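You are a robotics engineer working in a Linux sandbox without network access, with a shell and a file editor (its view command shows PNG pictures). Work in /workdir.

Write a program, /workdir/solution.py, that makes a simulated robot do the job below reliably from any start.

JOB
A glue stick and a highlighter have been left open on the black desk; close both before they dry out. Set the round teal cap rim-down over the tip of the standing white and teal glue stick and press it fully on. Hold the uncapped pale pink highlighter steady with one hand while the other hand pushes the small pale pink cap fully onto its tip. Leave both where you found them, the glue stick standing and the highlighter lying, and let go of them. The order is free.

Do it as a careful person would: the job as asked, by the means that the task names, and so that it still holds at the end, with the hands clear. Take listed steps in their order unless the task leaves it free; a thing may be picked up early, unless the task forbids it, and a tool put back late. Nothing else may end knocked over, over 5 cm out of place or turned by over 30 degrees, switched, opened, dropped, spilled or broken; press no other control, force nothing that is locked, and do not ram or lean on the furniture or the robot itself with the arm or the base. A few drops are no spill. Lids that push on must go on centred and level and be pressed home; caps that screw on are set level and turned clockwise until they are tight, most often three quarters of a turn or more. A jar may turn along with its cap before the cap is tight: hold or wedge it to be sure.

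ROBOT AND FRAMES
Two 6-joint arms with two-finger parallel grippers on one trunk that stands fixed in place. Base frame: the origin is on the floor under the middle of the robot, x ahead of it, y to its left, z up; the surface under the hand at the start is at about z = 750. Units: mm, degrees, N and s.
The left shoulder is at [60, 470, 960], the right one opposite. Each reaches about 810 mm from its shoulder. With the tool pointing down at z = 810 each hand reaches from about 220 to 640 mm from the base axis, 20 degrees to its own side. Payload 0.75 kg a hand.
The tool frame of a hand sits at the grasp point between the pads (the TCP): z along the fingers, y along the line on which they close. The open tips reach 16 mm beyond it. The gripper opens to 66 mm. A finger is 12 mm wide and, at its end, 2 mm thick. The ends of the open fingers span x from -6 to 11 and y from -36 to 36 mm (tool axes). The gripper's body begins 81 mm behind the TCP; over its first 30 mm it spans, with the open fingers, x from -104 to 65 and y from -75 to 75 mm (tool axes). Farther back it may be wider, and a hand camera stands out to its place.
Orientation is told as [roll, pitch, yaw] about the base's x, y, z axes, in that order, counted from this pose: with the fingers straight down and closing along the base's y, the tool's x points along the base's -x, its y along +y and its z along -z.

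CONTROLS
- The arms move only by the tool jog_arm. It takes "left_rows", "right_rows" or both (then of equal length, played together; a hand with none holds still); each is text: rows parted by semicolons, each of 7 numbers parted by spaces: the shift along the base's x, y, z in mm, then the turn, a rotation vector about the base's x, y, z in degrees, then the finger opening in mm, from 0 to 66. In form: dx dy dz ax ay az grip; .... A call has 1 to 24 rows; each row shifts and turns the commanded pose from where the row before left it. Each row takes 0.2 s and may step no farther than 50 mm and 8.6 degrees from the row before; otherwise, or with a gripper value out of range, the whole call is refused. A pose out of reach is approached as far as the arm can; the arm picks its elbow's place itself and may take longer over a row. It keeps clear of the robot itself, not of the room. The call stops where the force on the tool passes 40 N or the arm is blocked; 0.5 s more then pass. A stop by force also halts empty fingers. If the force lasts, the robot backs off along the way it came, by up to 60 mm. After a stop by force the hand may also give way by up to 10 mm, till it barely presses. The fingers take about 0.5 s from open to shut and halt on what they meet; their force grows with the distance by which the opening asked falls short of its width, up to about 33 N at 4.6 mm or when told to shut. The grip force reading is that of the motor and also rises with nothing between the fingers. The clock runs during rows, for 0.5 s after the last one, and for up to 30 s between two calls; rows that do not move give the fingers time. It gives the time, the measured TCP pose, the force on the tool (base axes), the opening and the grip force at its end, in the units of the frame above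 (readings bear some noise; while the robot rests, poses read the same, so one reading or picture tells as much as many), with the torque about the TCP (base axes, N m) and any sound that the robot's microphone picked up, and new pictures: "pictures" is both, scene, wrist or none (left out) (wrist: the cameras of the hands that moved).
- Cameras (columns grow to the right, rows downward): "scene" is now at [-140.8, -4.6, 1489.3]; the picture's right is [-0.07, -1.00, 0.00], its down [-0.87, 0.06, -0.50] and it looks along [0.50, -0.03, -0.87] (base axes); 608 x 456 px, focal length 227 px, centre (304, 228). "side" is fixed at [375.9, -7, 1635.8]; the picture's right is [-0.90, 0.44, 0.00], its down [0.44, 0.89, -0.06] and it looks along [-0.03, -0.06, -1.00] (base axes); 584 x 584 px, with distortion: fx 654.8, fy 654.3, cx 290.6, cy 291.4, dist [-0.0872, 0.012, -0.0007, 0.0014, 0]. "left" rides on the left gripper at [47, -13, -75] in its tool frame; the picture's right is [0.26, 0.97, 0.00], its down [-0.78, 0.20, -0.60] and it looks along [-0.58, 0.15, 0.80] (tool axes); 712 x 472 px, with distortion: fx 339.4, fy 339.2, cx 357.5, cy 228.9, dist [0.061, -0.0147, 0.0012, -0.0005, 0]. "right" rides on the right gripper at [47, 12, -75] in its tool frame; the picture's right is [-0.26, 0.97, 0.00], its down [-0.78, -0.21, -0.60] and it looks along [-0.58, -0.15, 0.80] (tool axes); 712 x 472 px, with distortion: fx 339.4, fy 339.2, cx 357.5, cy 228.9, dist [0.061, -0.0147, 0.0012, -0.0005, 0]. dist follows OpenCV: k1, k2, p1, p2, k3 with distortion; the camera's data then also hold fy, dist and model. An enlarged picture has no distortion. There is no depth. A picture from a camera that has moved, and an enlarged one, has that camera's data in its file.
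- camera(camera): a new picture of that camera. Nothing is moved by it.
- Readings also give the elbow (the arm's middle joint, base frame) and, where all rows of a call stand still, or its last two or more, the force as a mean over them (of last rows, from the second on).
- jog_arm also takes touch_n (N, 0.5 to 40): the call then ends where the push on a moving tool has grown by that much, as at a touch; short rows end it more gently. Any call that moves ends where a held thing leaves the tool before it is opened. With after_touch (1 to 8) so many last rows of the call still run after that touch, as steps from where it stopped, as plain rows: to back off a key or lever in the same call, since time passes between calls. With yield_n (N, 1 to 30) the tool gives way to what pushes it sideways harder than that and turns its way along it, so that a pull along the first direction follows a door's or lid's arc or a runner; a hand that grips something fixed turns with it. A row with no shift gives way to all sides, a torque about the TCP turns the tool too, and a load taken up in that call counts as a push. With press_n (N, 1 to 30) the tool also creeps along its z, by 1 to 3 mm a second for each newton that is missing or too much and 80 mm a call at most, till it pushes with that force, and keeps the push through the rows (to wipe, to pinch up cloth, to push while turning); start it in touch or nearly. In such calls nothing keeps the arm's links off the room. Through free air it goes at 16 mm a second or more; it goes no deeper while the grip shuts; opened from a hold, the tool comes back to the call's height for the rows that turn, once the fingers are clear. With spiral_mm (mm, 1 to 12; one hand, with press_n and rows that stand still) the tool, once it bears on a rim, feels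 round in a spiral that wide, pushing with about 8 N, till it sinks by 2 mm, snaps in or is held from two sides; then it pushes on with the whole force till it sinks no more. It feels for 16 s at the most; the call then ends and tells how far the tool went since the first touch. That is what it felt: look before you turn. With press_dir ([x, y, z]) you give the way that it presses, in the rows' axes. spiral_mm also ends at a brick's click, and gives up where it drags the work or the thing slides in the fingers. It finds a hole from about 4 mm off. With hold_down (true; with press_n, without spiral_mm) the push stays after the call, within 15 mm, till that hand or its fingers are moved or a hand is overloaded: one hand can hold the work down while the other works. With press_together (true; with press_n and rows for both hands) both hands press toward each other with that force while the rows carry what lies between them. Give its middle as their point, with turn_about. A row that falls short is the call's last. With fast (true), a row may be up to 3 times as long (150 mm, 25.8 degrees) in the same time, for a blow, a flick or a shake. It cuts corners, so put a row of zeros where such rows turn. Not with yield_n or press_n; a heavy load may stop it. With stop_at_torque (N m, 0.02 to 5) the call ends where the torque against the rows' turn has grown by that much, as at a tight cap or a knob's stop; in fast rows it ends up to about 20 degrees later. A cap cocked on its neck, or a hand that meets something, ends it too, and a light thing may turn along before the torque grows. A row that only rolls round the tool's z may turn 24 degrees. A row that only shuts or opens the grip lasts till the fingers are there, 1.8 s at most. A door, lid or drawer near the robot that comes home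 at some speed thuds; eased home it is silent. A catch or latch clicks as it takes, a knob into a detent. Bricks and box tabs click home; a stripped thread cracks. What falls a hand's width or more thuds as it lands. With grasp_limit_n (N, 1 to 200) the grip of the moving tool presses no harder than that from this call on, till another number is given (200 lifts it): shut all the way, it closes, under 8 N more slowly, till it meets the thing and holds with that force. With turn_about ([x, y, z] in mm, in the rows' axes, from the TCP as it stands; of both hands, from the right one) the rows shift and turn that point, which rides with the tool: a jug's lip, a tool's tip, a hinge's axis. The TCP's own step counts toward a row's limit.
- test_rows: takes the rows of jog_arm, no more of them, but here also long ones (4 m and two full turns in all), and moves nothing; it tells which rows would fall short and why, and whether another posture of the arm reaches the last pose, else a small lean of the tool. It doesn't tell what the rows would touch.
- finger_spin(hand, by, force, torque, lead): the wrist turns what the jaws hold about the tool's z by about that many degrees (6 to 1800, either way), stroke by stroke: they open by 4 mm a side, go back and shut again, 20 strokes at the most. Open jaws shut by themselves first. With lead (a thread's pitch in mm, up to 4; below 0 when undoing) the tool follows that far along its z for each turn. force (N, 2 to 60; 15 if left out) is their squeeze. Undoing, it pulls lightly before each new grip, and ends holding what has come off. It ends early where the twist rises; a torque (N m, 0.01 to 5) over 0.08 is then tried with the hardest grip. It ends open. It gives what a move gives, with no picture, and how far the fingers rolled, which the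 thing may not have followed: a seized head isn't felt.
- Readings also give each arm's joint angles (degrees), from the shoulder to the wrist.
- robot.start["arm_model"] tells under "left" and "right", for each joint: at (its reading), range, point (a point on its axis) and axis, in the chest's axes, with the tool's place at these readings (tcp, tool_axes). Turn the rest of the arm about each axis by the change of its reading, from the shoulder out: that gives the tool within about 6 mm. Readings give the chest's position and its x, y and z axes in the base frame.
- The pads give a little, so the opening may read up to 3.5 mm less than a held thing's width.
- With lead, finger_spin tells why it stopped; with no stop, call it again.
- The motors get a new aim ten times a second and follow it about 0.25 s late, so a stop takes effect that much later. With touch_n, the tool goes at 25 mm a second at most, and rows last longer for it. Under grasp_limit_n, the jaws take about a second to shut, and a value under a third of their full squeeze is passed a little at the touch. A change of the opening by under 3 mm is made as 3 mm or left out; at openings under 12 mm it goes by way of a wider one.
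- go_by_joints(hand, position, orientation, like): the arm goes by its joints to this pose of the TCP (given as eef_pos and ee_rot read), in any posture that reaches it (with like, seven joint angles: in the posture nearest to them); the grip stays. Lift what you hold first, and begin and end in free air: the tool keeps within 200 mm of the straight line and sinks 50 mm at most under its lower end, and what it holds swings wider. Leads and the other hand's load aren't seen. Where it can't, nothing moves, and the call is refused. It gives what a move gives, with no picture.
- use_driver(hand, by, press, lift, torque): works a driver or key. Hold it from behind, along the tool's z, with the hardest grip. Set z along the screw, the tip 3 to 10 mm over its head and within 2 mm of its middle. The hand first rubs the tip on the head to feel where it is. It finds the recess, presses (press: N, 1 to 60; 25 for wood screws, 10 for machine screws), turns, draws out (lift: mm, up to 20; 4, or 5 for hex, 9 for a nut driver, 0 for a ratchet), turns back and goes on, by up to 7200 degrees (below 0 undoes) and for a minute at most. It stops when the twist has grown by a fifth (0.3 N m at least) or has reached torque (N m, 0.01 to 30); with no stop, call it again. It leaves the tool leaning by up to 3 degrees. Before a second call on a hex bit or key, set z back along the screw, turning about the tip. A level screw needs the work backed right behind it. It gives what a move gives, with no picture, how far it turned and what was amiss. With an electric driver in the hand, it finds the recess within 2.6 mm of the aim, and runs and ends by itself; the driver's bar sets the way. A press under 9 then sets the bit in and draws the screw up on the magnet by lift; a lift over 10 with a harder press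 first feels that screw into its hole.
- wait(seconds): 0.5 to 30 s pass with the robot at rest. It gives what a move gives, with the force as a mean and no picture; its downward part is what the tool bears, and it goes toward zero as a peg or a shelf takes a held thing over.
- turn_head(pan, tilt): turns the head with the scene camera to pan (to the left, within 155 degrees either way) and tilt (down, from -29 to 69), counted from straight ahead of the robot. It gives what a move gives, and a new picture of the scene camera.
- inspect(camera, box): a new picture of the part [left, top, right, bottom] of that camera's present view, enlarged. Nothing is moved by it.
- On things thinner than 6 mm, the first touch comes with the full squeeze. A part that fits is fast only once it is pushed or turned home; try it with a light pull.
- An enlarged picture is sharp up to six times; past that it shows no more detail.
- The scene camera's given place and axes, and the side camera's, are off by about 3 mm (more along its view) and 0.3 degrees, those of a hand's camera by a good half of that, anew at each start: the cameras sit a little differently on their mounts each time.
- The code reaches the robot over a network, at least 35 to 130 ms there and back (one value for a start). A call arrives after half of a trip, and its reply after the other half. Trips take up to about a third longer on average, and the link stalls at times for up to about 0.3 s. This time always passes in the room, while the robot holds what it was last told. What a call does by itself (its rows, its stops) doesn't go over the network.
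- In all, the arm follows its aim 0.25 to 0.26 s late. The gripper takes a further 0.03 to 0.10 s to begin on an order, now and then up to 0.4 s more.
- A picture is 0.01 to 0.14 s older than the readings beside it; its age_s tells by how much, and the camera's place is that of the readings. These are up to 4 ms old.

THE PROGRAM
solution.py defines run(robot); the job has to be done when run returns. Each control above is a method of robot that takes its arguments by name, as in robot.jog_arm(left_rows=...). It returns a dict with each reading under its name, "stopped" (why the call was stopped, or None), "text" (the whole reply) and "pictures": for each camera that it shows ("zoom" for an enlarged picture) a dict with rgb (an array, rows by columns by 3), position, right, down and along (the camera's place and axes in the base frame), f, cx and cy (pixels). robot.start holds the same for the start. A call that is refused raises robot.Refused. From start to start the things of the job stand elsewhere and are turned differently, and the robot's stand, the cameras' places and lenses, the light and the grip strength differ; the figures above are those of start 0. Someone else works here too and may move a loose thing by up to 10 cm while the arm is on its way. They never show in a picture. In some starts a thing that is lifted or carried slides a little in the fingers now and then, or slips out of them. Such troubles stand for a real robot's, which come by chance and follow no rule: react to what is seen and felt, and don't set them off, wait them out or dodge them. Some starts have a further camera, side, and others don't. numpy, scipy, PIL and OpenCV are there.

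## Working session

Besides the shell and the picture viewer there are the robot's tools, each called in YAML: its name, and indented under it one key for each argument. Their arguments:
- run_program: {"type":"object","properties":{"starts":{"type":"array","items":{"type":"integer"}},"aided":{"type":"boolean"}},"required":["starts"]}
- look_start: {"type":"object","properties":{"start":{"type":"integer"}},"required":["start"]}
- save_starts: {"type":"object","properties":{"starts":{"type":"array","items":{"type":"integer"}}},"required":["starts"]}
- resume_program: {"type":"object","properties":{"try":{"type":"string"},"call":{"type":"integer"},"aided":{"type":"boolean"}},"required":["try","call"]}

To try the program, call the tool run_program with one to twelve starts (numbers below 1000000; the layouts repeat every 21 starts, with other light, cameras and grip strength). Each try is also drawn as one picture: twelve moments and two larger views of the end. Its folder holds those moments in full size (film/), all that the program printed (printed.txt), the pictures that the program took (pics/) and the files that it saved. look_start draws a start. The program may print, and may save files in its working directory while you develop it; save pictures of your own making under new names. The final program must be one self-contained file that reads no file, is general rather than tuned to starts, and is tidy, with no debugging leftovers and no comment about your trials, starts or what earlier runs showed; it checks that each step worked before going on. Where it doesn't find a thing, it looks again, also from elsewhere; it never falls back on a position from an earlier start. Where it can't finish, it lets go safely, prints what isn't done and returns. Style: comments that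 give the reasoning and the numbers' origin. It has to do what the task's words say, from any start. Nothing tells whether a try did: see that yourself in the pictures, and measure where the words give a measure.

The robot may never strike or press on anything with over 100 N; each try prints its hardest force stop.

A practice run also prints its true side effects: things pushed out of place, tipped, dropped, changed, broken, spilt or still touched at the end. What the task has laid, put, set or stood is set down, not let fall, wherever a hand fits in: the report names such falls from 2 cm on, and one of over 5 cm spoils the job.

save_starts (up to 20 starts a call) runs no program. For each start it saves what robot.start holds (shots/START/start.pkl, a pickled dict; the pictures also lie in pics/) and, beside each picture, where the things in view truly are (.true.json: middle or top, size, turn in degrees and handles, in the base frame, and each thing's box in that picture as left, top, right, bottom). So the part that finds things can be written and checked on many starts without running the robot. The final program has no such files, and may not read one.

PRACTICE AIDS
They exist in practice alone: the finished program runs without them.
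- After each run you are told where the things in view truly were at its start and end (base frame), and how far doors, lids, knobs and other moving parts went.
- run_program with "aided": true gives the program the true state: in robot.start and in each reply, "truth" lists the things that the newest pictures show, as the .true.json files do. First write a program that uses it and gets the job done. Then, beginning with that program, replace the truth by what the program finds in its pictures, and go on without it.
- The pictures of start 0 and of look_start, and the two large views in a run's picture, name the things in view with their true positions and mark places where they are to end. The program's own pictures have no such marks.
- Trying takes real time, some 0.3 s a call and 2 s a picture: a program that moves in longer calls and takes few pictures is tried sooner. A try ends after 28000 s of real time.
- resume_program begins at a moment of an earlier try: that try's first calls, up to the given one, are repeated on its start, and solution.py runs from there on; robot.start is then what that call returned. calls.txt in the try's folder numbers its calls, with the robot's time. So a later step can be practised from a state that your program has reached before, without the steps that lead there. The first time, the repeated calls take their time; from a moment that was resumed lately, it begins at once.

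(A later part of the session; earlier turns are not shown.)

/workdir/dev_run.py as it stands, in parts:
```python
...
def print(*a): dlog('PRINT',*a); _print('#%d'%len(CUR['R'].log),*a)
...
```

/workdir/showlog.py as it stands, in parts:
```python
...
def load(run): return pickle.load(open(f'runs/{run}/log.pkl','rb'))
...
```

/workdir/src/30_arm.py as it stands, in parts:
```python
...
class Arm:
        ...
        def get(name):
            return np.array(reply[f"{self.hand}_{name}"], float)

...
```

run_program:
  starts: [7,11,12,13,14,15]
  aided: true

```text
start 7: the program ran to its end; ended at 207 s after 213 calls; force stops 0; side effects: none; picture: runs/023_start7/film.png
truly, at the start (base frame, mm): glue stick middle [396.0, -3.0, 791.0], turned -84.0 degrees; highlighter middle [258.0, -81.0, 756.0], turned -45.0 degrees; highlighter cap middle [311.0, -71.0, 768.0], turned -135.0 degrees; glue stick cap middle [417.0, 78.0, 767.0], turned -135.0 degrees; bead bracelet middle [450.0, -200.0, 755.0], turned -135.0 degrees; reading sticker middle [504.0, -158.0, 750.0], turned -135.0 degrees; flower ruler middle [442.0, -266.0, 751.0], turned -134.0 degrees; review notepad middle [372.0, -305.0, 752.0], turned -134.0 degrees; blossom note pack middle [556.0, -105.0, 751.0], turned -135.0 degrees; bouquet sticker middle [502.0, -241.0, 750.0], turned -135.0 degrees; library card sticker middle [542.0, -203.0, 750.0], turned -135.0 degrees; coffee sticker middle [599.0, -146.0, 751.0], turned -135.0 degrees; dark rose sticker middle [470.0, -349.0, 750.0], turned -135.0 degrees; potion sticker middle [596.0, -220.0, 750.0], turned -135.0 degrees; chilli sticker sheet middle [296.0, -395.0, 750.0], its own corners [[275.0, -289.0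, 750.0], [189.0, -377.0, 751.0], [318.0, -501.0, 750.0], [404.0, -413.0, 750.0]], 100% lying open; cushion sticker middle [441.0, -387.0, 750.0], turned -135.0 degrees
truly, at the end (base frame, mm): glue stick middle [396.0, -3.0, 791.0], turned -85.0 degrees; highlighter middle [260.0, -78.0, 756.0], turned -45.0 degrees; review notepad middle [372.0, -305.0, 752.0], turned -134.0 degrees; chilli sticker sheet middle [296.0, -395.0, 750.0], its own corners [[275.0, -289.0, 750.0], [189.0, -377.0, 751.0], [318.0, -501.0, 750.0], [404.0, -413.0, 750.0]], 100% lying open; tube cap middle [281.0, -457.0, 764.0], turned 42.0 degrees; flower ruler middle [442.0, -266.0, 751.0], turned -134.0 degrees; cushion sticker middle [441.0, -387.0, 750.0], turned -135.0 degrees; hand cream tube middle [318.0, -499.0, 760.0], turned 42.0 degrees; eye patch sachet middle [201.0, -463.0, 754.0], turned -130.0 degrees; dark rose sticker middle [470.0, -349.0, 750.0], turned -135.0 degrees; bead bracelet middle [450.0, -200.0, 755.0], turned -135.0 degrees; tweezer arm middle [468.0, -443.0, 754.0], turned to -0.0 degrees (shut 0.0, open 3.0); tweezers middle [469.0, -449.0, 751.0], turned -42.0 degrees; rose bookmark middle [459.0, -469.0, 751.0], its own corners [[415.0, -401.0, 751.0], [387.0, -431.0, 750.0], [503.0, -536.0, 750.0], [530.0, -506.0, 750.0]], 100% lying open; bouquet sticker middle [502.0, -241.0, 750.0], turned -135.0 degrees; index tab pack middle [416.0, -520.0, 751.0], turned -136.0 degrees
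truly, parts that move: tweezer arm turns from 0 (shut) to 3 (open) degrees: -0 at the start, -0 to -0 on the way, -0 at the end; ink pad lid turns from 0 (shut) to 180 (open) degrees: 180 at the start, 180 to 180 on the way, 180 at the end
real 341s cpu 50s

start 11: the program ran to its end; ended at 301 s after 358 calls; force stops 0; side effects: none; picture: runs/023_start11/film.png
truly, at the start (base frame, mm): glue stick middle [462.0, -43.0, 791.0], turned 136.0 degrees; highlighter middle [329.0, -81.0, 756.0], turned -45.0 degrees; glue stick cap middle [488.0, 78.0, 767.0], turned -135.0 degrees; highlighter cap middle [382.0, -71.0, 768.0], turned -135.0 degrees; review notepad middle [443.0, -305.0, 752.0], turned -134.0 degrees; bead bracelet middle [520.0, -200.0, 755.0], turned -135.0 degrees; flower ruler middle [513.0, -266.0, 751.0], turned -134.0 degrees; reading sticker middle [574.0, -158.0, 750.0], turned -135.0 degrees; chilli sticker sheet middle [367.0, -395.0, 750.0], its own corners [[345.0, -289.0, 750.0], [260.0, -377.0, 751.0], [389.0, -502.0, 750.0], [474.0, -413.0, 750.0]], 100% lying open; bouquet sticker middle [573.0, -242.0, 750.0], turned -135.0 degrees; library card sticker middle [612.0, -203.0, 750.0], turned -135.0 degrees; dark rose sticker middle [540.0, -349.0, 750.0], turned -135.0 degrees; blossom note pack middle [626.0, -105.0, 751.0], turned -135.0 degrees; tube cap middle [351.0, -457.0, 764.0], turned 42.0 degrees; cushion sticker middle [511.0, -387.0, 750.0], turned -135.0 degrees; eye patch sachet middle [272.0, -463.0, 754.0], turned -130.0 degrees
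truly, at the end (base frame, mm): glue stick middle [463.0, -44.0, 791.0], turned 136.0 degrees; highlighter middle [329.0, -81.0, 756.0], turned -45.0 degrees; chilli sticker sheet middle [367.0, -395.0, 750.0], its own corners [[345.0, -289.0, 750.0], [260.0, -377.0, 751.0], [389.0, -502.0, 750.0], [474.0, -413.0, 750.0]], 100% lying open; tube cap middle [351.0, -457.0, 764.0], turned 42.0 degrees; eye patch sachet middle [272.0, -463.0, 754.0], turned -130.0 degrees; review notepad middle [443.0, -305.0, 752.0], turned -134.0 degrees; hand cream tube middle [388.0, -499.0, 760.0], turned 42.0 degrees; cushion sticker middle [511.0, -387.0, 750.0], turned -135.0 degrees; flower ruler middle [513.0, -266.0, 751.0], turned -134.0 degrees; face mask sachet middle [216.0, -533.0, 751.0], turned -133.0 degrees; lip mask sachet middle [359.0, -549.0, 752.0], turned -134.0 degrees; dark rose sticker middle [540.0, -349.0, 750.0], turned -135.0 degrees; bead bracelet middle [520.0, -200.0, 755.0], turned -135.0 degrees; index tab pack middle [487.0, -520.0, 751.0], turned -136.0 degrees; tweezer arm middle [538.0, -443.0, 754.0], turned to -0.0 degrees (shut 0.0, open 3.0); tweezers middle [539.0, -449.0, 751.0], turned -42.0 degrees
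truly, parts that move: tweezer arm turns from 0 (shut) to 3 (open) degrees: -0 at the start, -0 to -0 on the way, -0 at the end
real 544s cpu 86s

start 12: the program ran to its end; ended at 205 s after 216 calls; force stops 0; side effects: none; picture: runs/023_start12/film.png
truly, at the start (base frame, mm): glue stick middle [392.0, 69.0, 791.0], turned -122.0 degrees; highlighter middle [329.0, -81.0, 756.0], turned -45.0 degrees; highlighter cap middle [382.0, -71.0, 768.0], turned -135.0 degrees; bead bracelet middle [520.0, -200.0, 755.0], turned -135.0 degrees; review notepad middle [443.0, -305.0, 752.0], turned -134.0 degrees; flower ruler middle [513.0, -266.0, 751.0], turned -134.0 degrees; reading sticker middle [574.0, -158.0, 750.0], turned -135.0 degrees; bouquet sticker middle [573.0, -241.0, 750.0], turned -135.0 degrees; library card sticker middle [613.0, -203.0, 750.0], turned -135.0 degrees; blossom note pack middle [626.0, -104.0, 751.0], turned -135.0 degrees; glue stick cap middle [488.0, 78.0, 767.0], turned -135.0 degrees; chilli sticker sheet middle [367.0, -395.0, 750.0], its own corners [[345.0, -289.0, 750.0], [260.0, -377.0, 751.0], [389.0, -501.0, 750.0], [474.0, -413.0, 750.0]], 100% lying open; dark rose sticker middle [540.0, -349.0, 750.0], turned -135.0 degrees; cushion sticker middle [511.0, -387.0, 750.0], turned -135.0 degrees; coffee sticker middle [669.0, -146.0, 751.0], turned -135.0 degrees; book coaster middle [604.0, -346.0, 752.0], turned -135.0 degrees
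truly, at the end (base frame, mm): glue stick middle [391.0, 68.0, 791.0], turned -122.0 degrees; highlighter middle [329.0, -85.0, 756.0], turned -45.0 degrees; chilli sticker sheet middle [367.0, -395.0, 750.0], its own corners [[345.0, -289.0, 750.0], [260.0, -377.0, 751.0], [389.0, -501.0, 750.0], [474.0, -413.0, 750.0]], 100% lying open; tube cap middle [351.0, -457.0, 764.0], turned 42.0 degrees; eye patch sachet middle [272.0, -463.0, 754.0], turned -130.0 degrees; review notepad middle [443.0, -305.0, 752.0], turned -134.0 degrees; hand cream tube middle [388.0, -499.0, 760.0], turned 42.0 degrees; glue stick cap middle [391.0, 68.0, 830.0], turned -88.0 degrees; cushion sticker middle [511.0, -387.0, 750.0], turned -135.0 degrees; flower ruler middle [513.0, -266.0, 751.0], turned -134.0 degrees; face mask sachet middle [216.0, -533.0, 751.0], turned -133.0 degrees; lip mask sachet middle [359.0, -549.0, 752.0], turned -134.0 degrees; dark rose sticker middle [540.0, -349.0, 750.0], turned -135.0 degrees; bead bracelet middle [520.0, -200.0, 755.0], turned -135.0 degrees; index tab pack middle [487.0, -520.0, 751.0], turned -136.0 degrees; tweezer arm middle [538.0, -443.0, 754.0], turned to -0.0 degrees (shut 0.0, open 3.0)
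truly, parts that move: tweezer arm turns from 0 (shut) to 3 (open) degrees: -0 at the start, -0 to -0 on the way, -0 at the end
real 348s cpu 50s

start 13: the program ran to its end; ended at 231 s after 264 calls; force stops 0; side effects: none; picture: runs/023_start13/film.png
truly, at the start (base frame, mm): glue stick middle [542.0, -9.0, 791.0], turned -37.0 degrees; highlighter middle [364.0, -116.0, 756.0], turned -45.0 degrees; highlighter cap middle [417.0, -106.0, 768.0], turned -135.0 degrees; glue stick cap middle [523.0, 42.0, 767.0], turned -135.0 degrees; bead bracelet middle [556.0, -236.0, 755.0], turned -135.0 degrees; review notepad middle [478.0, -340.0, 752.0], turned -134.0 degrees; flower ruler middle [548.0, -302.0, 751.0], turned -134.0 degrees; reading sticker middle [610.0, -194.0, 750.0], turned -135.0 degrees; chilli sticker sheet middle [402.0, -430.0, 750.0], its own corners [[381.0, -324.0, 750.0], [295.0, -413.0, 751.0], [424.0, -537.0, 750.0], [510.0, -448.0, 750.0]], 100% lying open; bouquet sticker middle [608.0, -277.0, 750.0], turned -135.0 degrees; library card sticker middle [648.0, -239.0, 750.0], turned -135.0 degrees; blossom note pack middle [662.0, -140.0, 751.0], turned -135.0 degrees; dark rose sticker middle [576.0, -384.0, 750.0], turned -135.0 degrees; cushion sticker middle [547.0, -422.0, 750.0], turned -135.0 degrees; tube cap middle [387.0, -492.0, 764.0], turned 42.0 degrees; eye patch sachet middle [307.0, -498.0, 754.0], turned -130.0 degrees
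truly, at the end (base frame, mm): glue stick middle [542.0, -9.0, 791.0], turned -36.0 degrees; highlighter middle [364.0, -116.0, 756.0], turned -45.0 degrees; chilli sticker sheet middle [402.0, -430.0, 750.0], its own corners [[381.0, -324.0, 750.0], [295.0, -413.0, 751.0], [424.0, -537.0, 750.0], [510.0, -448.0, 750.0]], 100% lying open; tube cap middle [387.0, -492.0, 764.0], turned 42.0 degrees; eye patch sachet middle [307.0, -498.0, 754.0], turned -130.0 degrees; review notepad middle [478.0, -340.0, 752.0], turned -134.0 degrees; hand cream tube middle [424.0, -534.0, 760.0], turned 42.0 degrees; flower ruler middle [548.0, -302.0, 751.0], turned -134.0 degrees; face mask sachet middle [251.0, -568.0, 751.0], turned -133.0 degrees; cushion sticker middle [547.0, -422.0, 750.0], turned -135.0 degrees; bead bracelet middle [556.0, -236.0, 755.0], turned -135.0 degrees; lip mask sachet middle [394.0, -584.0, 752.0], turned -134.0 degrees; dark rose sticker middle [576.0, -384.0, 750.0], turned -135.0 degrees; highlighter cap middle [415.0, -66.0, 756.0], turned 135.0 degrees; index tab pack middle [522.0, -556.0, 751.0], turned -136.0 degrees; tweezer arm middle [574.0, -479.0, 754.0], turned to -0.0 degrees (shut 0.0, open 3.0)
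truly, parts that move: tweezer arm turns from 0 (shut) to 3 (open) degrees: -0 at the start, -0 to -0 on the way, -0 at the end; ink pad lid turns from 0 (shut) to 180 (open) degrees: 180 at the start, 180 to 180 on the way, 180 at the end
real 407s cpu 57s

start 14: the program ran to its end; ended at 363 s after 435 calls; force stops 0; side effects: none; picture: runs/023_start14/film.png
truly, at the start (base frame, mm): glue stick middle [388.0, -28.0, 791.0], turned 164.0 degrees; highlighter middle [329.0, -152.0, 756.0], turned -45.0 degrees; highlighter cap middle [382.0, -141.0, 768.0], turned -135.0 degrees; glue stick cap middle [488.0, 7.0, 767.0], turned -135.0 degrees; bead bracelet middle [520.0, -271.0, 755.0], turned -135.0 degrees; review notepad middle [443.0, -376.0, 752.0], turned -134.0 degrees; reading sticker middle [574.0, -229.0, 750.0], turned -135.0 degrees; flower ruler middle [513.0, -337.0, 751.0], turned -134.0 degrees; blossom note pack middle [627.0, -175.0, 751.0], turned -135.0 degrees; bouquet sticker middle [573.0, -312.0, 750.0], turned -135.0 degrees; library card sticker middle [613.0, -274.0, 750.0], turned -135.0 degrees; chilli sticker sheet middle [367.0, -466.0, 750.0], its own corners [[345.0, -359.0, 750.0], [260.0, -448.0, 751.0], [389.0, -572.0, 750.0], [474.0, -483.0, 750.0]], 100% lying open
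truly, at the end (base frame, mm): glue stick middle [388.0, -29.0, 791.0], turned 165.0 degrees; highlighter middle [331.0, -149.0, 756.0], turned -45.0 degrees; review notepad middle [443.0, -376.0, 752.0], turned -134.0 degrees; chilli sticker sheet middle [367.0, -466.0, 750.0], its own corners [[345.0, -359.0, 750.0], [260.0, -448.0, 751.0], [389.0, -572.0, 750.0], [474.0, -483.0, 750.0]], 100% lying open; tube cap middle [351.0, -527.0, 764.0], turned 42.0 degrees; eye patch sachet middle [272.0, -534.0, 754.0], turned -130.0 degrees; flower ruler middle [513.0, -337.0, 751.0], turned -134.0 degrees; bead bracelet middle [520.0, -271.0, 755.0], turned -135.0 degrees; hand cream tube middle [388.0, -569.0, 760.0], turned 42.0 degrees; highlighter cap middle [382.0, -99.0, 756.0], turned 135.0 degrees; cushion sticker middle [511.0, -457.0, 750.0], turned -135.0 degrees; glue stick cap middle [388.0, -29.0, 830.0], turned -115.0 degrees; dark rose sticker middle [540.0, -419.0, 750.0], turned -135.0 degrees; bouquet sticker middle [573.0, -312.0, 750.0], turned -135.0 degrees; face mask sachet middle [216.0, -604.0, 751.0], turned -133.0 degrees; reading sticker middle [574.0, -229.0, 750.0], turned -135.0 degrees
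truly, parts that move: ink pad lid turns from 0 (shut) to 180 (open) degrees: 180 at the start, 180 to 180 on the way, 180 at the end
real 607s cpu 84s

start 15: the program ran to its end; ended at 238 s after 253 calls; force stops 0; side effects: none; picture: runs/023_start15/film.png
truly, at the start (base frame, mm): glue stick middle [449.0, 107.0, 791.0], turned -169.0 degrees; highlighter middle [329.0, -81.0, 756.0], turned -45.0 degrees; highlighter cap middle [382.0, -71.0, 768.0], turned -135.0 degrees; bead bracelet middle [520.0, -200.0, 755.0], turned -135.0 degrees; glue stick cap middle [488.0, 78.0, 767.0], turned -135.0 degrees; review notepad middle [443.0, -305.0, 752.0], turned -134.0 degrees; flower ruler middle [513.0, -266.0, 751.0], turned -134.0 degrees; reading sticker middle [574.0, -158.0, 750.0], turned -135.0 degrees; bouquet sticker middle [573.0, -242.0, 750.0], turned -135.0 degrees; chilli sticker sheet middle [367.0, -395.0, 750.0], its own corners [[345.0, -289.0, 750.0], [260.0, -377.0, 751.0], [389.0, -502.0, 750.0], [474.0, -413.0, 750.0]], 100% lying open; blossom note pack middle [626.0, -105.0, 751.0], turned -135.0 degrees; library card sticker middle [612.0, -203.0, 750.0], turned -135.0 degrees; dark rose sticker middle [540.0, -349.0, 750.0], turned -135.0 degrees; cushion sticker middle [511.0, -387.0, 750.0], turned -135.0 degrees; tube cap middle [351.0, -457.0, 764.0], turned 42.0 degrees; coffee sticker middle [669.0, -146.0, 751.0], turned -135.0 degrees
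truly, at the end (base frame, mm): glue stick middle [449.0, 106.0, 791.0], turned -171.0 degrees; highlighter middle [329.0, -80.0, 756.0], turned -45.0 degrees; chilli sticker sheet middle [367.0, -395.0, 750.0], its own corners [[345.0, -289.0, 750.0], [260.0, -377.0, 751.0], [389.0, -502.0, 750.0], [474.0, -413.0, 750.0]], 100% lying open; tube cap middle [351.0, -457.0, 764.0], turned 42.0 degrees; eye patch sachet middle [272.0, -463.0, 754.0], turned -130.0 degrees; review notepad middle [443.0, -305.0, 752.0], turned -134.0 degrees; hand cream tube middle [388.0, -499.0, 760.0], turned 42.0 degrees; glue stick cap middle [449.0, 106.0, 830.0], turned -134.0 degrees; cushion sticker middle [511.0, -387.0, 750.0], turned -135.0 degrees; flower ruler middle [513.0, -266.0, 751.0], turned -134.0 degrees; face mask sachet middle [216.0, -533.0, 751.0], turned -133.0 degrees; lip mask sachet middle [359.0, -549.0, 752.0], turned -134.0 degrees; dark rose sticker middle [540.0, -349.0, 750.0], turned -135.0 degrees; bead bracelet middle [520.0, -200.0, 755.0], turned -135.0 degrees; index tab pack middle [487.0, -520.0, 751.0], turned -136.0 degrees; tweezer arm middle [538.0, -443.0, 754.0], turned to -0.0 degrees (shut 0.0, open 3.0)
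truly, parts that move: tweezer arm turns from 0 (shut) to 3 (open) degrees: -0 at the start, -0 to -0 on the way, -0 at the end
real 408s cpu 78s
```

```bash
cd /workdir; cat > verdict.py <<'E'
import pickle,sys,glob,re,numpy as np
for d in sorted(sum([glob.glob('runs/%s*'%a) for a in sys.argv[1:]],[])):
    st,log=pickle.load(open(d+'/log.pkl','rb')); first={}; last={}; worst=0
    for i,(_,r) in enumerate([('',st)]+log):
        for t in r.get('truth') or []:
            first.setdefault(t['name'],t); last[t['name']]=(i,t)
            if t['name']=='glue stick': worst=max(worst,t.get('tilt',0))
    c=lambda n:np.array(last[n][1]['centre'])
    snaps=[i for i,(_,r) in enumerate(log,1) if 'snap' in str(r.get('heard'))]
    other=[(i,r['heard']) for i,(_,r) in enumerate(log,1) if r.get('heard') and 'snap' not in str(r.get('heard'))]
    print(d[5:],'n',len(log),'glue cap',np.round(c('glue stick cap')-c('glue stick'),1),'@',last['glue stick cap'][0],'pen cap %.1f'%np.linalg.norm(c('highlighter cap')-c('highlighter')),'@',last['highlighter cap'][0],
      'moved %.0f %.0f'%tuple(np.linalg.norm(c(n)-first[n]['centre']) for n in('glue stick','highlighter')),'worst tilt',worst,'snaps',snaps,other)
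E
python3 verdict.py 022 023; cat t17.py; python3 t17.py 022_start8 022_start9 022_start10 023_start7 023_start11 023_start12 023_start13 023_start14 023_start15 2>&1 | cut -c1-200
```

```text
022_start10 n 223 glue cap [ 0.  0. 39.] @ 223 pen cap 72.1 @ 223 moved 1 2 worst tilt 6 snaps [87, 192] []
022_start7 n 264 glue cap [ 0.  0. 39.] @ 258 pen cap 55.3 @ 258 moved 1 0 worst tilt 1 snaps [88] []
022_start8 n 450 glue cap [ 0.  0. 39.] @ 450 pen cap 72.1 @ 450 moved 9 2 worst tilt 91 snaps [81, 418] []
022_start9 n 242 glue cap [ 0.  0. 39.] @ 237 pen cap 71.4 @ 237 moved 2 4 worst tilt 2 snaps [70, 210] []
023_start11 n 358 glue cap [ 0.  0. 39.] @ 358 pen cap 70.7 @ 353 moved 1 0 worst tilt 2 snaps [234, 326] []
023_start12 n 216 glue cap [ 0.  0. 39.] @ 216 pen cap 72.1 @ 211 moved 1 4 worst tilt 1 snaps [74, 182] []
023_start13 n 264 glue cap [ 0.  0. 39.] @ 259 pen cap 71.4 @ 264 moved 0 0 worst tilt 3 snaps [132, 233] []
023_start14 n 435 glue cap [ 0.  0. 39.] @ 435 pen cap 71.4 @ 435 moved 1 4 worst tilt 4 snaps [239, 403] []
023_start15 n 253 glue cap [ 0.  0. 39.] @ 253 pen cap 71.4 @ 248 moved 1 1 worst tilt 3 snaps [127, 222] []
023_start7 n 213 glue cap [ 0.  0. 39.] @ 208 pen cap 71.4 @ 208 moved 0 4 worst tilt 3 snaps [69, 181] []
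import re,sys,numpy as np
np.set_printoptions(precision=1,suppress=True)
def nums(s): return np.array([float(v) for v in re.findall(r'-?\d+\.?\d*',s)])
for run in sys.argv[1:]:
    L=open('runs/%s/dev.txt'%run).read().split('\n'); rows=[]; on=False
    for l in L:
        if '> cap_on' in l: on=True; rows=[]; name=l.split('cap_on')[1]; n0=int(l.split()[0][1:])
        if on and 'RIM' in l:
            cam=l.split()[1]; v=nums(l.split('RIM')[1]); rows.append((cam,v))
        if on and ('> let_go' in l or 'PRINT' in l):
            on=False; tip=14 if 'glue' in name else 13
            txt=''
            for cam in sorted(set(c for c,_ in rows)):
                a=np.array([v for c,v in rows if c==cam and v[2]<tip-3]); 
                if len(a): txt+=' %s in: %s last z %.1f |'%(cam,np.median(a,0)[[0,1,3,4]],a[-1,2])
            print(run,name,int(l.split()[0][1:])-n0,'calls',txt, 'TROUBLE' if 'PRINT' in l else '')
022_start8  left glue stick 51 calls  l in: [-0.5  0.4  0.  -0.1] last z -0.1 | 
022_start8  left highlighter 6 calls  TROUBLE
022_start8  left highlighter 33 calls  l in: [ 0.2  0.3 -0.1 -0.4] last z 0.2 | 
022_start9  left glue stick 34 calls  l in: [-0.8  0.7  0.2 -0.2] last z -3.1 | 
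022_start9  left highlighter 29 calls  l in: [ 0.   0.4 -0.2  0. ] last z 0.0 | 
022_start10  left glue stick 54 calls  l in: [-0.2  0.1  0.   0. ] last z 0.4 | 
022_start10  left highlighter 32 calls  l in: [-0.1  0.2 -0.1 -0.1] last z 0.2 | 
023_start7  left glue stick 38 calls  l in: [-0.7  0.1  0.  -0.1] last z 1.7 | 
023_start7  left highlighter 33 calls  l in: [ 0.   0.2 -0.2  0.3] last z 0.8 | 
023_start11  left glue stick 205 calls  l in: [-0.5  0.6 -0.2  0. ] last z 0.1 | 
023_start11  left highlighter 27 calls  l in: [ 0.6 -0.7 -0.4 -0.1] last z -1.1 | 
023_start12  left glue stick 44 calls  l in: [-0.7 -0.1  0.   0. ] last z 0.5 | 
023_start12  left highlighter 37 calls  l in: [-0.1  0.5 -0.1  0.1] last z 0.5 | 
023_start13  left glue stick 102 calls  l in: [0.  0.2 0.  0.1] last z 0.1 | 
023_start13  left highlighter 32 calls  l in: [ 0.1 -0.3 -0.1 -0.1] last z -0.0 | 
023_start14  left glue stick 212 calls  l in: [ 0.2 -0.1  0.1 -0.2] last z -0.0 | 
023_start14  left highlighter 35 calls  l in: [ 0.2 -0.1  0.  -0.2] last z -0.1 | 
023_start15  right glue stick 97 calls  r in: [-0.6 -1.1 -0.1 -0.2] last z 1.1 | 
023_start15  left highlighter 29 calls  l in: [ 0.1  0.3 -0.1 -0.2] last z -0.1 | 
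```

```bash
cd /workdir; cat t18.py; python3 t18.py 023_start11 023_start14 023_start13 023_start15 2>&1 | cut -c1-220
```

```text
import re,sys,numpy as np
def nums(s): return np.array([float(v) for v in re.findall(r'-?\d+\.?\d*',s)])
for run in sys.argv[1:]:
    L=open('runs/%s/dev.txt'%run).read().split('\n'); on=False; out=[]; F=0; tilt='';ez=0
    for l in L:
        if '> cap_on' in l and 'glue' in l: on=True
        if on and '> let_go' in l: break
        if not on: continue
        if ' go ' in l: F=nums(l.split(' F ')[1])[2]; ez=nums(l.split('err')[1])[2]
        if 'glue stick' in l and 'tilt' in l and l.split()[1]!='s': tilt=l.split('tilt')[1].strip()
        if 'RIM' in l and l.split()[1]!='s':
            v=nums(l.split('RIM')[1])
            if v[2]<21.5: out.append('%.1f,%.1f,%.1f F%d%s'%(*v[:3],F,' T'+tilt if tilt!='0' else ''))
            elif out and out[-1]!='|': out.append('|')
    print(run,'; '.join(out).replace('; |;',' |\n   '))
023_start11 -0.4,0.8,18.9 F5; 0.2,0.5,18.3 F8 T1; 0.1,0.6,18.4 F6; 0.1,-0.1,18.2 F8 T1; 0.6,1.8,21.4 F-3 |
    -0.3,2.4,20.8 F-1 |
    -1.0,0.7,18.4 F8; -0.6,0.4,18.2 F8 T1; -0.6,0.1,18.2 F9 T1; -0.0,-0.2,17.9 F9 T1 |
    -0.0,2.0,19.0 F-2; -0.8,1.5,18.6 F-4; -0.2,-0.4,18.2 F3; -0.3,-0.2,18.5 F4; 0.2,-0.5,18.1 F9 T1; 0.5,1.6,21.3 F0 |
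    0.7,2.4,18.7 F-2; -0.4,1.3,20.2 F-5; 0.9,0.4,18.5 F5 T1; 0.8,0.6,18.6 F3; 0.6,0.4,18.7 F7 T1; -2.2,2.9,20.1 F0 |
    -1.2,1.4,19.2 F-4 |
    0.7,1.0,19.2 F2 T1; 2.3,0.0,18.0 F6 T2; 1.5,1.4,18.5 F5; 0.9,-0.1,18.5 F10 T2 |
    0.6,-0.1,18.2 F6; 0.4,-0.4,18.3 F7 T1; 0.3,-0.3,18.3 F6 T1; 0.3,-0.1,18.3 F9 T1 |
    -0.6,1.8,21.3 F3; -1.0,1.9,20.7 F1; 0.0,1.4,21.0 F2; 0.9,0.5,21.2 F4; -0.6,0.6,18.5 F2; -0.2,0.2,18.1 F6 T1; -0.1,-0.0,18.0 F7 T1; 0.5,0.1,18.0 F8 T1; -0.6,-0.7,20.9 F0; 1.5,-1.3,18.9 F6; 1.0,-0.5,19.1 F7; 0.5,0.6,19
    2.2,0.2,21.1 F3; 1.7,-0.7,19.7 F4; 1.7,-0.9,19.6 F8; 1.5,-0.6,19.6 F8 T1 |
    0.8,0.3,21.3 F4; -1.0,-0.1,16.5 F2 T1; -1.1,1.2,10.5 F4 T2; -0.5,0.6,5.7 F4 T1; -0.0,0.1,2.6 F5 T1; -0.2,0.7,1.2 F11 T1; -0.5,0.4,1.0 F15 T1; -1.0,0.9,0.1 F19 T2
023_start14 -0.4,1.1,19.5 F4; 0.5,-0.3,18.6 F6 T2; 0.2,-1.2,18.6 F5 T2; 0.1,-2.2,18.2 F8 T4 |
    1.8,-1.5,20.5 F5; 1.9,-1.8,19.6 F6 T1; 1.4,-1.7,19.7 F6; 1.8,-2.0,19.2 F11 |
    -3.1,-1.1,20.5 F3; -1.8,-2.7,19.4 F7 T1; -1.1,-2.3,19.4 F7 T1; 0.3,-1.8,19.3 F9 T2 |
    0.1,-1.0,20.6 F5; 0.2,-1.3,19.2 F7; 0.2,-1.4,19.1 F6; 0.4,-1.5,19.2 F11 |
    -1.6,1.3,21.4 F2; -0.4,0.7,19.6 F5; 0.6,-0.6,18.4 F7 T2; 1.2,-0.6,18.2 F8 T3; 0.4,-0.9,18.4 F10 T3 |
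    0.3,-1.8,21.1 F5; -0.1,-1.1,19.5 F9; 0.3,-1.5,19.3 F10; 1.1,-2.2,18.7 F11; 1.0,-2.2,18.8 F12 |
    -2.3,1.4,19.7 F3; -1.5,0.7,19.6 F4; -0.2,-1.2,18.2 F5 T3; 0.2,-1.6,17.5 F5 T4; 0.0,-1.2,18.4 F6 T3 |
    -1.8,-0.0,20.2 F-7 |
    0.5,-0.6,20.6 F3; 0.4,-0.1,19.3 F6; 0.3,-1.7,18.7 F7 T2; 0.4,-1.8,18.6 F6 T2; 0.5,-1.0,18.9 F8 T2 |
    -0.7,1.2,19.3 F4; 0.1,1.5,19.4 F4; 1.1,0.6,18.7 F6 T1; 2.1,-1.4,17.5 F7 T3 |
    -2.7,1.5,19.9 F-3 |
    -0.4,0.7,21.2 F0; -1.5,-0.2,19.0 F5 T1; -1.4,-0.1,19.0 F8 T1; -0.7,-0.5,18.5 F7 T2; 0.0,-0.8,18.1 F9 T3 |
    -0.6,-1.9,19.3 F-5 T1 |
    -0.5,0.6,20.4 F3; -0.1,0.3,19.4 F5; 0.6,-0.9,15.2 F5; 0.1,0.5,9.1 F3 T1; 1.3,-0.3,5.1 F6; 0.2,-1.0,0.7 F5; 0.0,0.0,-0.0 F11
023_start13 -0.7,1.1,19.7 F4; 0.0,0.2,19.1 F5 T1; 1.7,-1.4,18.5 F7 T3; 1.6,-1.0,18.1 F7 T3 |
    1.6,-0.9,19.9 F7; 2.5,-1.7,19.4 F7; 1.4,-1.0,20.0 F7 T1; 0.9,-0.6,19.7 F11 T2 |
    0.1,0.2,19.5 F5 T1; 0.3,-0.5,19.1 F8 T2; 1.1,-0.3,18.6 F7 T3; 0.9,-0.3,18.8 F9 T3 |
    0.7,1.1,20.6 F-5 T1; 0.0,0.8,20.3 F-5; -0.5,0.8,15.8 F-2 T1; -1.0,0.2,13.4 F3 T1; 0.3,0.6,9.5 F5; 0.0,1.1,4.6 F5 T1; 0.0,0.0,1.4 F6; -0.1,-0.0,0.8 F11; -0.6,0.2,0.1 F16
023_start15 -1.0,-0.6,19.8 F6; -0.1,-0.6,19.5 F7 T1; 0.4,-0.3,19.2 F10 T2; 0.3,0.5,18.9 F10 T2; 0.9,-1.9,19.8 F-7 |
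    -0.7,-2.1,20.4 F0 |
    0.1,-1.9,21.2 F3; 0.1,-1.2,19.3 F7 T1; 0.2,-0.3,19.1 F8 T2; 0.5,0.1,18.8 F9 T3; 0.9,-0.0,19.0 F10 T3 |
    -0.8,-2.4,20.2 F3; 0.9,-0.4,17.3 F3; -1.2,-1.3,10.4 F3; 0.4,0.1,9.2 F3; -0.1,-0.8,4.2 F3; -0.6,-1.1,1.7 F6; -0.6,-1.0,1.5 F12; -1.0,-1.4,1.6 F14; -1.4,-2.1,1.1 F19 T2
```

```bash
cd /workdir; (for m in tl tu; do echo == $m; python3 bench.py $m 0 2 4 6 8 10 12 14 16 18 20; done > b1.txt 2>&1 &  for m in pl pu; do echo == $m; python3 bench.py $m 1 3 5 7 9 11 13 15 17 19; done > b2.txt 2>&1; wait); cat b1.txt b2.txt | sed -E 's/ wait\[[^]]*\]//; s/(teal|pink) [0-9]+ let_go//g' | cut -c1-260
```

```text
Still running in the background as job /tmp/bash_jobs.1000/d3451c21aa5e (pid 5050).
```

```bash
cd /workdir; cat b1.txt b2.txt | sed -E 's/ wait\[[^]]*\]//; s/(teal|pink) [0-9]+ let_go//g' | cut -c1-280
```

```text
== tl
0 [502  -1] h308 | l:pink@41 r:high@98 on[435 -50] e79 | high 16 pick  | top 195 183s ['Beginning anew: there is no safe way to take the teal cap.', 'Not done: the glue stick is not closed.']
2 [541  13] h246 | r:teal@75 on[569 -66] e108 l:pink@41 r:high@98 on[470 -50] e73 |  glue 11 pick high 17 pick  | top 195 25s 
4 [523  97] h140 | l:teal@75 on[418 17] e125 r:pink@30 l:pink@33 r:high@98 on[470 -15] e71 |  high 15 pick  | top 187 10s 
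6 [414 111] h145 | l:teal@75 on[326 -19] e126 r:pink@30 l:pink@25 r:high@98 on[400 -15] e63 |  glue 19 lower high 16 pick  | top 215 9s 
8 [550  51] h341 | r:pink@30 l:pink@25 r:high@98 on[400 -50] e60 | glue 18 lower  high 13 pick | top 195 190s ['Beginning anew: there is no safe way to take the teal cap.', 'Not done: the glue stick is not closed.']
10 [471  55] h353 | l:pink@41 r:high@98 on[435 -15] e88 | glue 19 pick high 17 pick  | top 196 190s ['Beginning anew: there is no safe way to take the teal cap.', 'Not done: the glue stick is not closed.']
12 [517  64] h221 | l:teal@75 on[392 68] e135 l:pink@25 r:high@98 on[400 -15] e71 | glue 5 pick  high 17 travel  | top 215 30s 
14 [439 -44] h319 | r:teal@75 on[388 -28] e130 r:pink@45 l:pink@33 r:high@98 on[400 -85] e62 | glue 17 let_go  high 15 pick  | top 195 9s 
16 [497  81] h52 | l:teal@75 on[379 43] e130 l:pink@25 r:high@98 on[400 -15] e71 |  glue 14 pick high 21 pick  | top 195 4s 
18 [502 -18] h21 | l:pink@33 r:high@98 on[435 -15] e77 | glue 18 travel high 18 pick  | top 195 202s ['Beginning anew: there is no safe way to take the teal cap.', 'Not done: the glue stick is not closed.']
20 [533  88] h292 | l:pink@41 r:high@98 on[470 20] e90 | high 15 pick  | top 235 173s ['Beginning anew: there is no safe way to take the teal cap.', 'Not done: the glue stick is not closed.']
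== tu
0 [513 -15] h308 | l:pink@41 r:high@98 on[435 -50] e79 | high 16 pick  | top 195 148s ['Beginning anew: there is no safe way to take the teal cap.', 'Not done: the glue stick is not closed.']
== pl
1 [ 360 -114] h308 | l:teal@25 on[454 -28] e64 |  | top 166 20s ['Beginning anew: there is no safe way to take the pink cap.', 'Not done: the highlighter is not closed.']
3 [ 399 -171] h246 | r:teal@25 on[464 -106] e94 | glue 20 pick  | top 146 21s ['Beginning anew: there is no safe way to take the pink cap.', 'Not done: the highlighter is not closed.']
5 [383 -15] h140 | l:teal@25 on[469 10] e72 l:pink@75 l:pink@75 l:pink@75 l:pink@75 l:pink@75 l:pink@75 l:pink@75 l:pink@75 | glue 20 lower  high 2 travel | top 126 15s ['Beginning anew: there is no safe way to stand by.', 'Not done: the highlighter is not closed.']
7 [274  -4] h145 | l:teal@25 on[398 -2] e84 |  | top 126 14s ['Beginning anew: there is no safe way to take the pink cap.', 'Not done: the highlighter is not closed.']
9 [407 -61] h341 | l:teal@41 on[531 -23] e71 |  | top 126 22s ['Beginning anew: there is no safe way to take the pink cap.', 'Not done: the highlighter is not closed.']
11 [ 344 -120] h320 | l:teal@33 on[462 -44] e71 |  | top 146 21s ['Beginning anew: there is no safe way to take the pink cap.', 'Not done: the highlighter is not closed.']
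13 [440 -54] h302 | l:teal@41 on[543 -8] e72 |  | top 126 19s ['Beginning anew: there is no safe way to take the pink cap.', 'Not done: the highlighter is not closed.']
15 [456 -82] h148 | r:teal@50 on[450 108] e74 | glue 7 pick  | top 146 40s ['Beginning anew: there is no safe way to take the pink cap.', 'Not done: the highlighter is not closed.']
17 [442 -99] h131 | l:teal@25 on[359 14] e94 |  | top 166 18s ['Beginning anew: there is no safe way to take the pink cap.', 'Not done: the highlighter is not closed.']
19 [440 -58] h358 | l:teal@41 on[444 58] e66 | glue 14 pick  | top 166 18s ['Beginning anew: there is no safe way to take the pink cap.', 'Not done: the highlighter is not closed.']
== pu
1 [ 371 -128] h308 | l:teal@25 on[454 -28] e64 |  | top 166 19s ['Beginning anew: there is no safe way to take the pink cap.', 'Not done: the highlighter is not closed.']
3 [ 392 -187] h246 | r:teal@25 on[464 -106] e94 | glue 20 pick  | top 146 19s ['Beginning anew: there is no safe way to take the pink cap.', 'Not done: the highlighter is not closed.']
5 [369  -4] h140 | l:teal@25 on[469 10] e72 |  | top 126 17s ['Beginning anew: there is no safe way to take the pink cap.', 'Not done: the highlighter is not closed.']
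7 [259   6] h145 | l:teal@25 on[398 -2] e84 |  | top 126 17s ['Beginning anew: there is no safe way to take the pink cap.', 'Not done: the highlighter is not closed.']
9 [423 -67] h341 | l:teal@41 on[531 -23] e71 |  | top 126 20s ['Beginning anew: there is no safe way to take the pink cap.', 'Not done: the highlighter is not closed.']
11 [ 357 -132] h320 | l:teal@33 on[462 -44] e71 |  | top 146 19s ['Beginning anew: there is no safe way to take the pink cap.', 'Not done: the highlighter is not closed.']
13 [450 -69] h302 | l:teal@41 on[543 -8] e72 |  | top 126 17s ['Beginning anew: there is no safe way to take the pink cap.', 'Not done: the highlighter is not closed.']
15 [440 -73] h148 | r:teal@50 on[450 108] e74 | pink 21 pick glue 7 pick  | top 146 40s ['Beginning anew: there is no safe way to take the pink cap.', 'Not done: the highlighter is not closed.']
17 [430 -86] h131 | l:teal@25 on[359 14] e94 |  | top 166 18s ['Beginning anew: there is no safe way to take the pink cap.', 'Not done: the highlighter is not closed.']
19 [ 414 -103] h310 | l:teal@41 on[444 58] e66 | glue 14 pick  | top 166 18s ['Beginning anew: there is no safe way to take the pink cap.', 'Not done: the highlighter is not closed.']
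```

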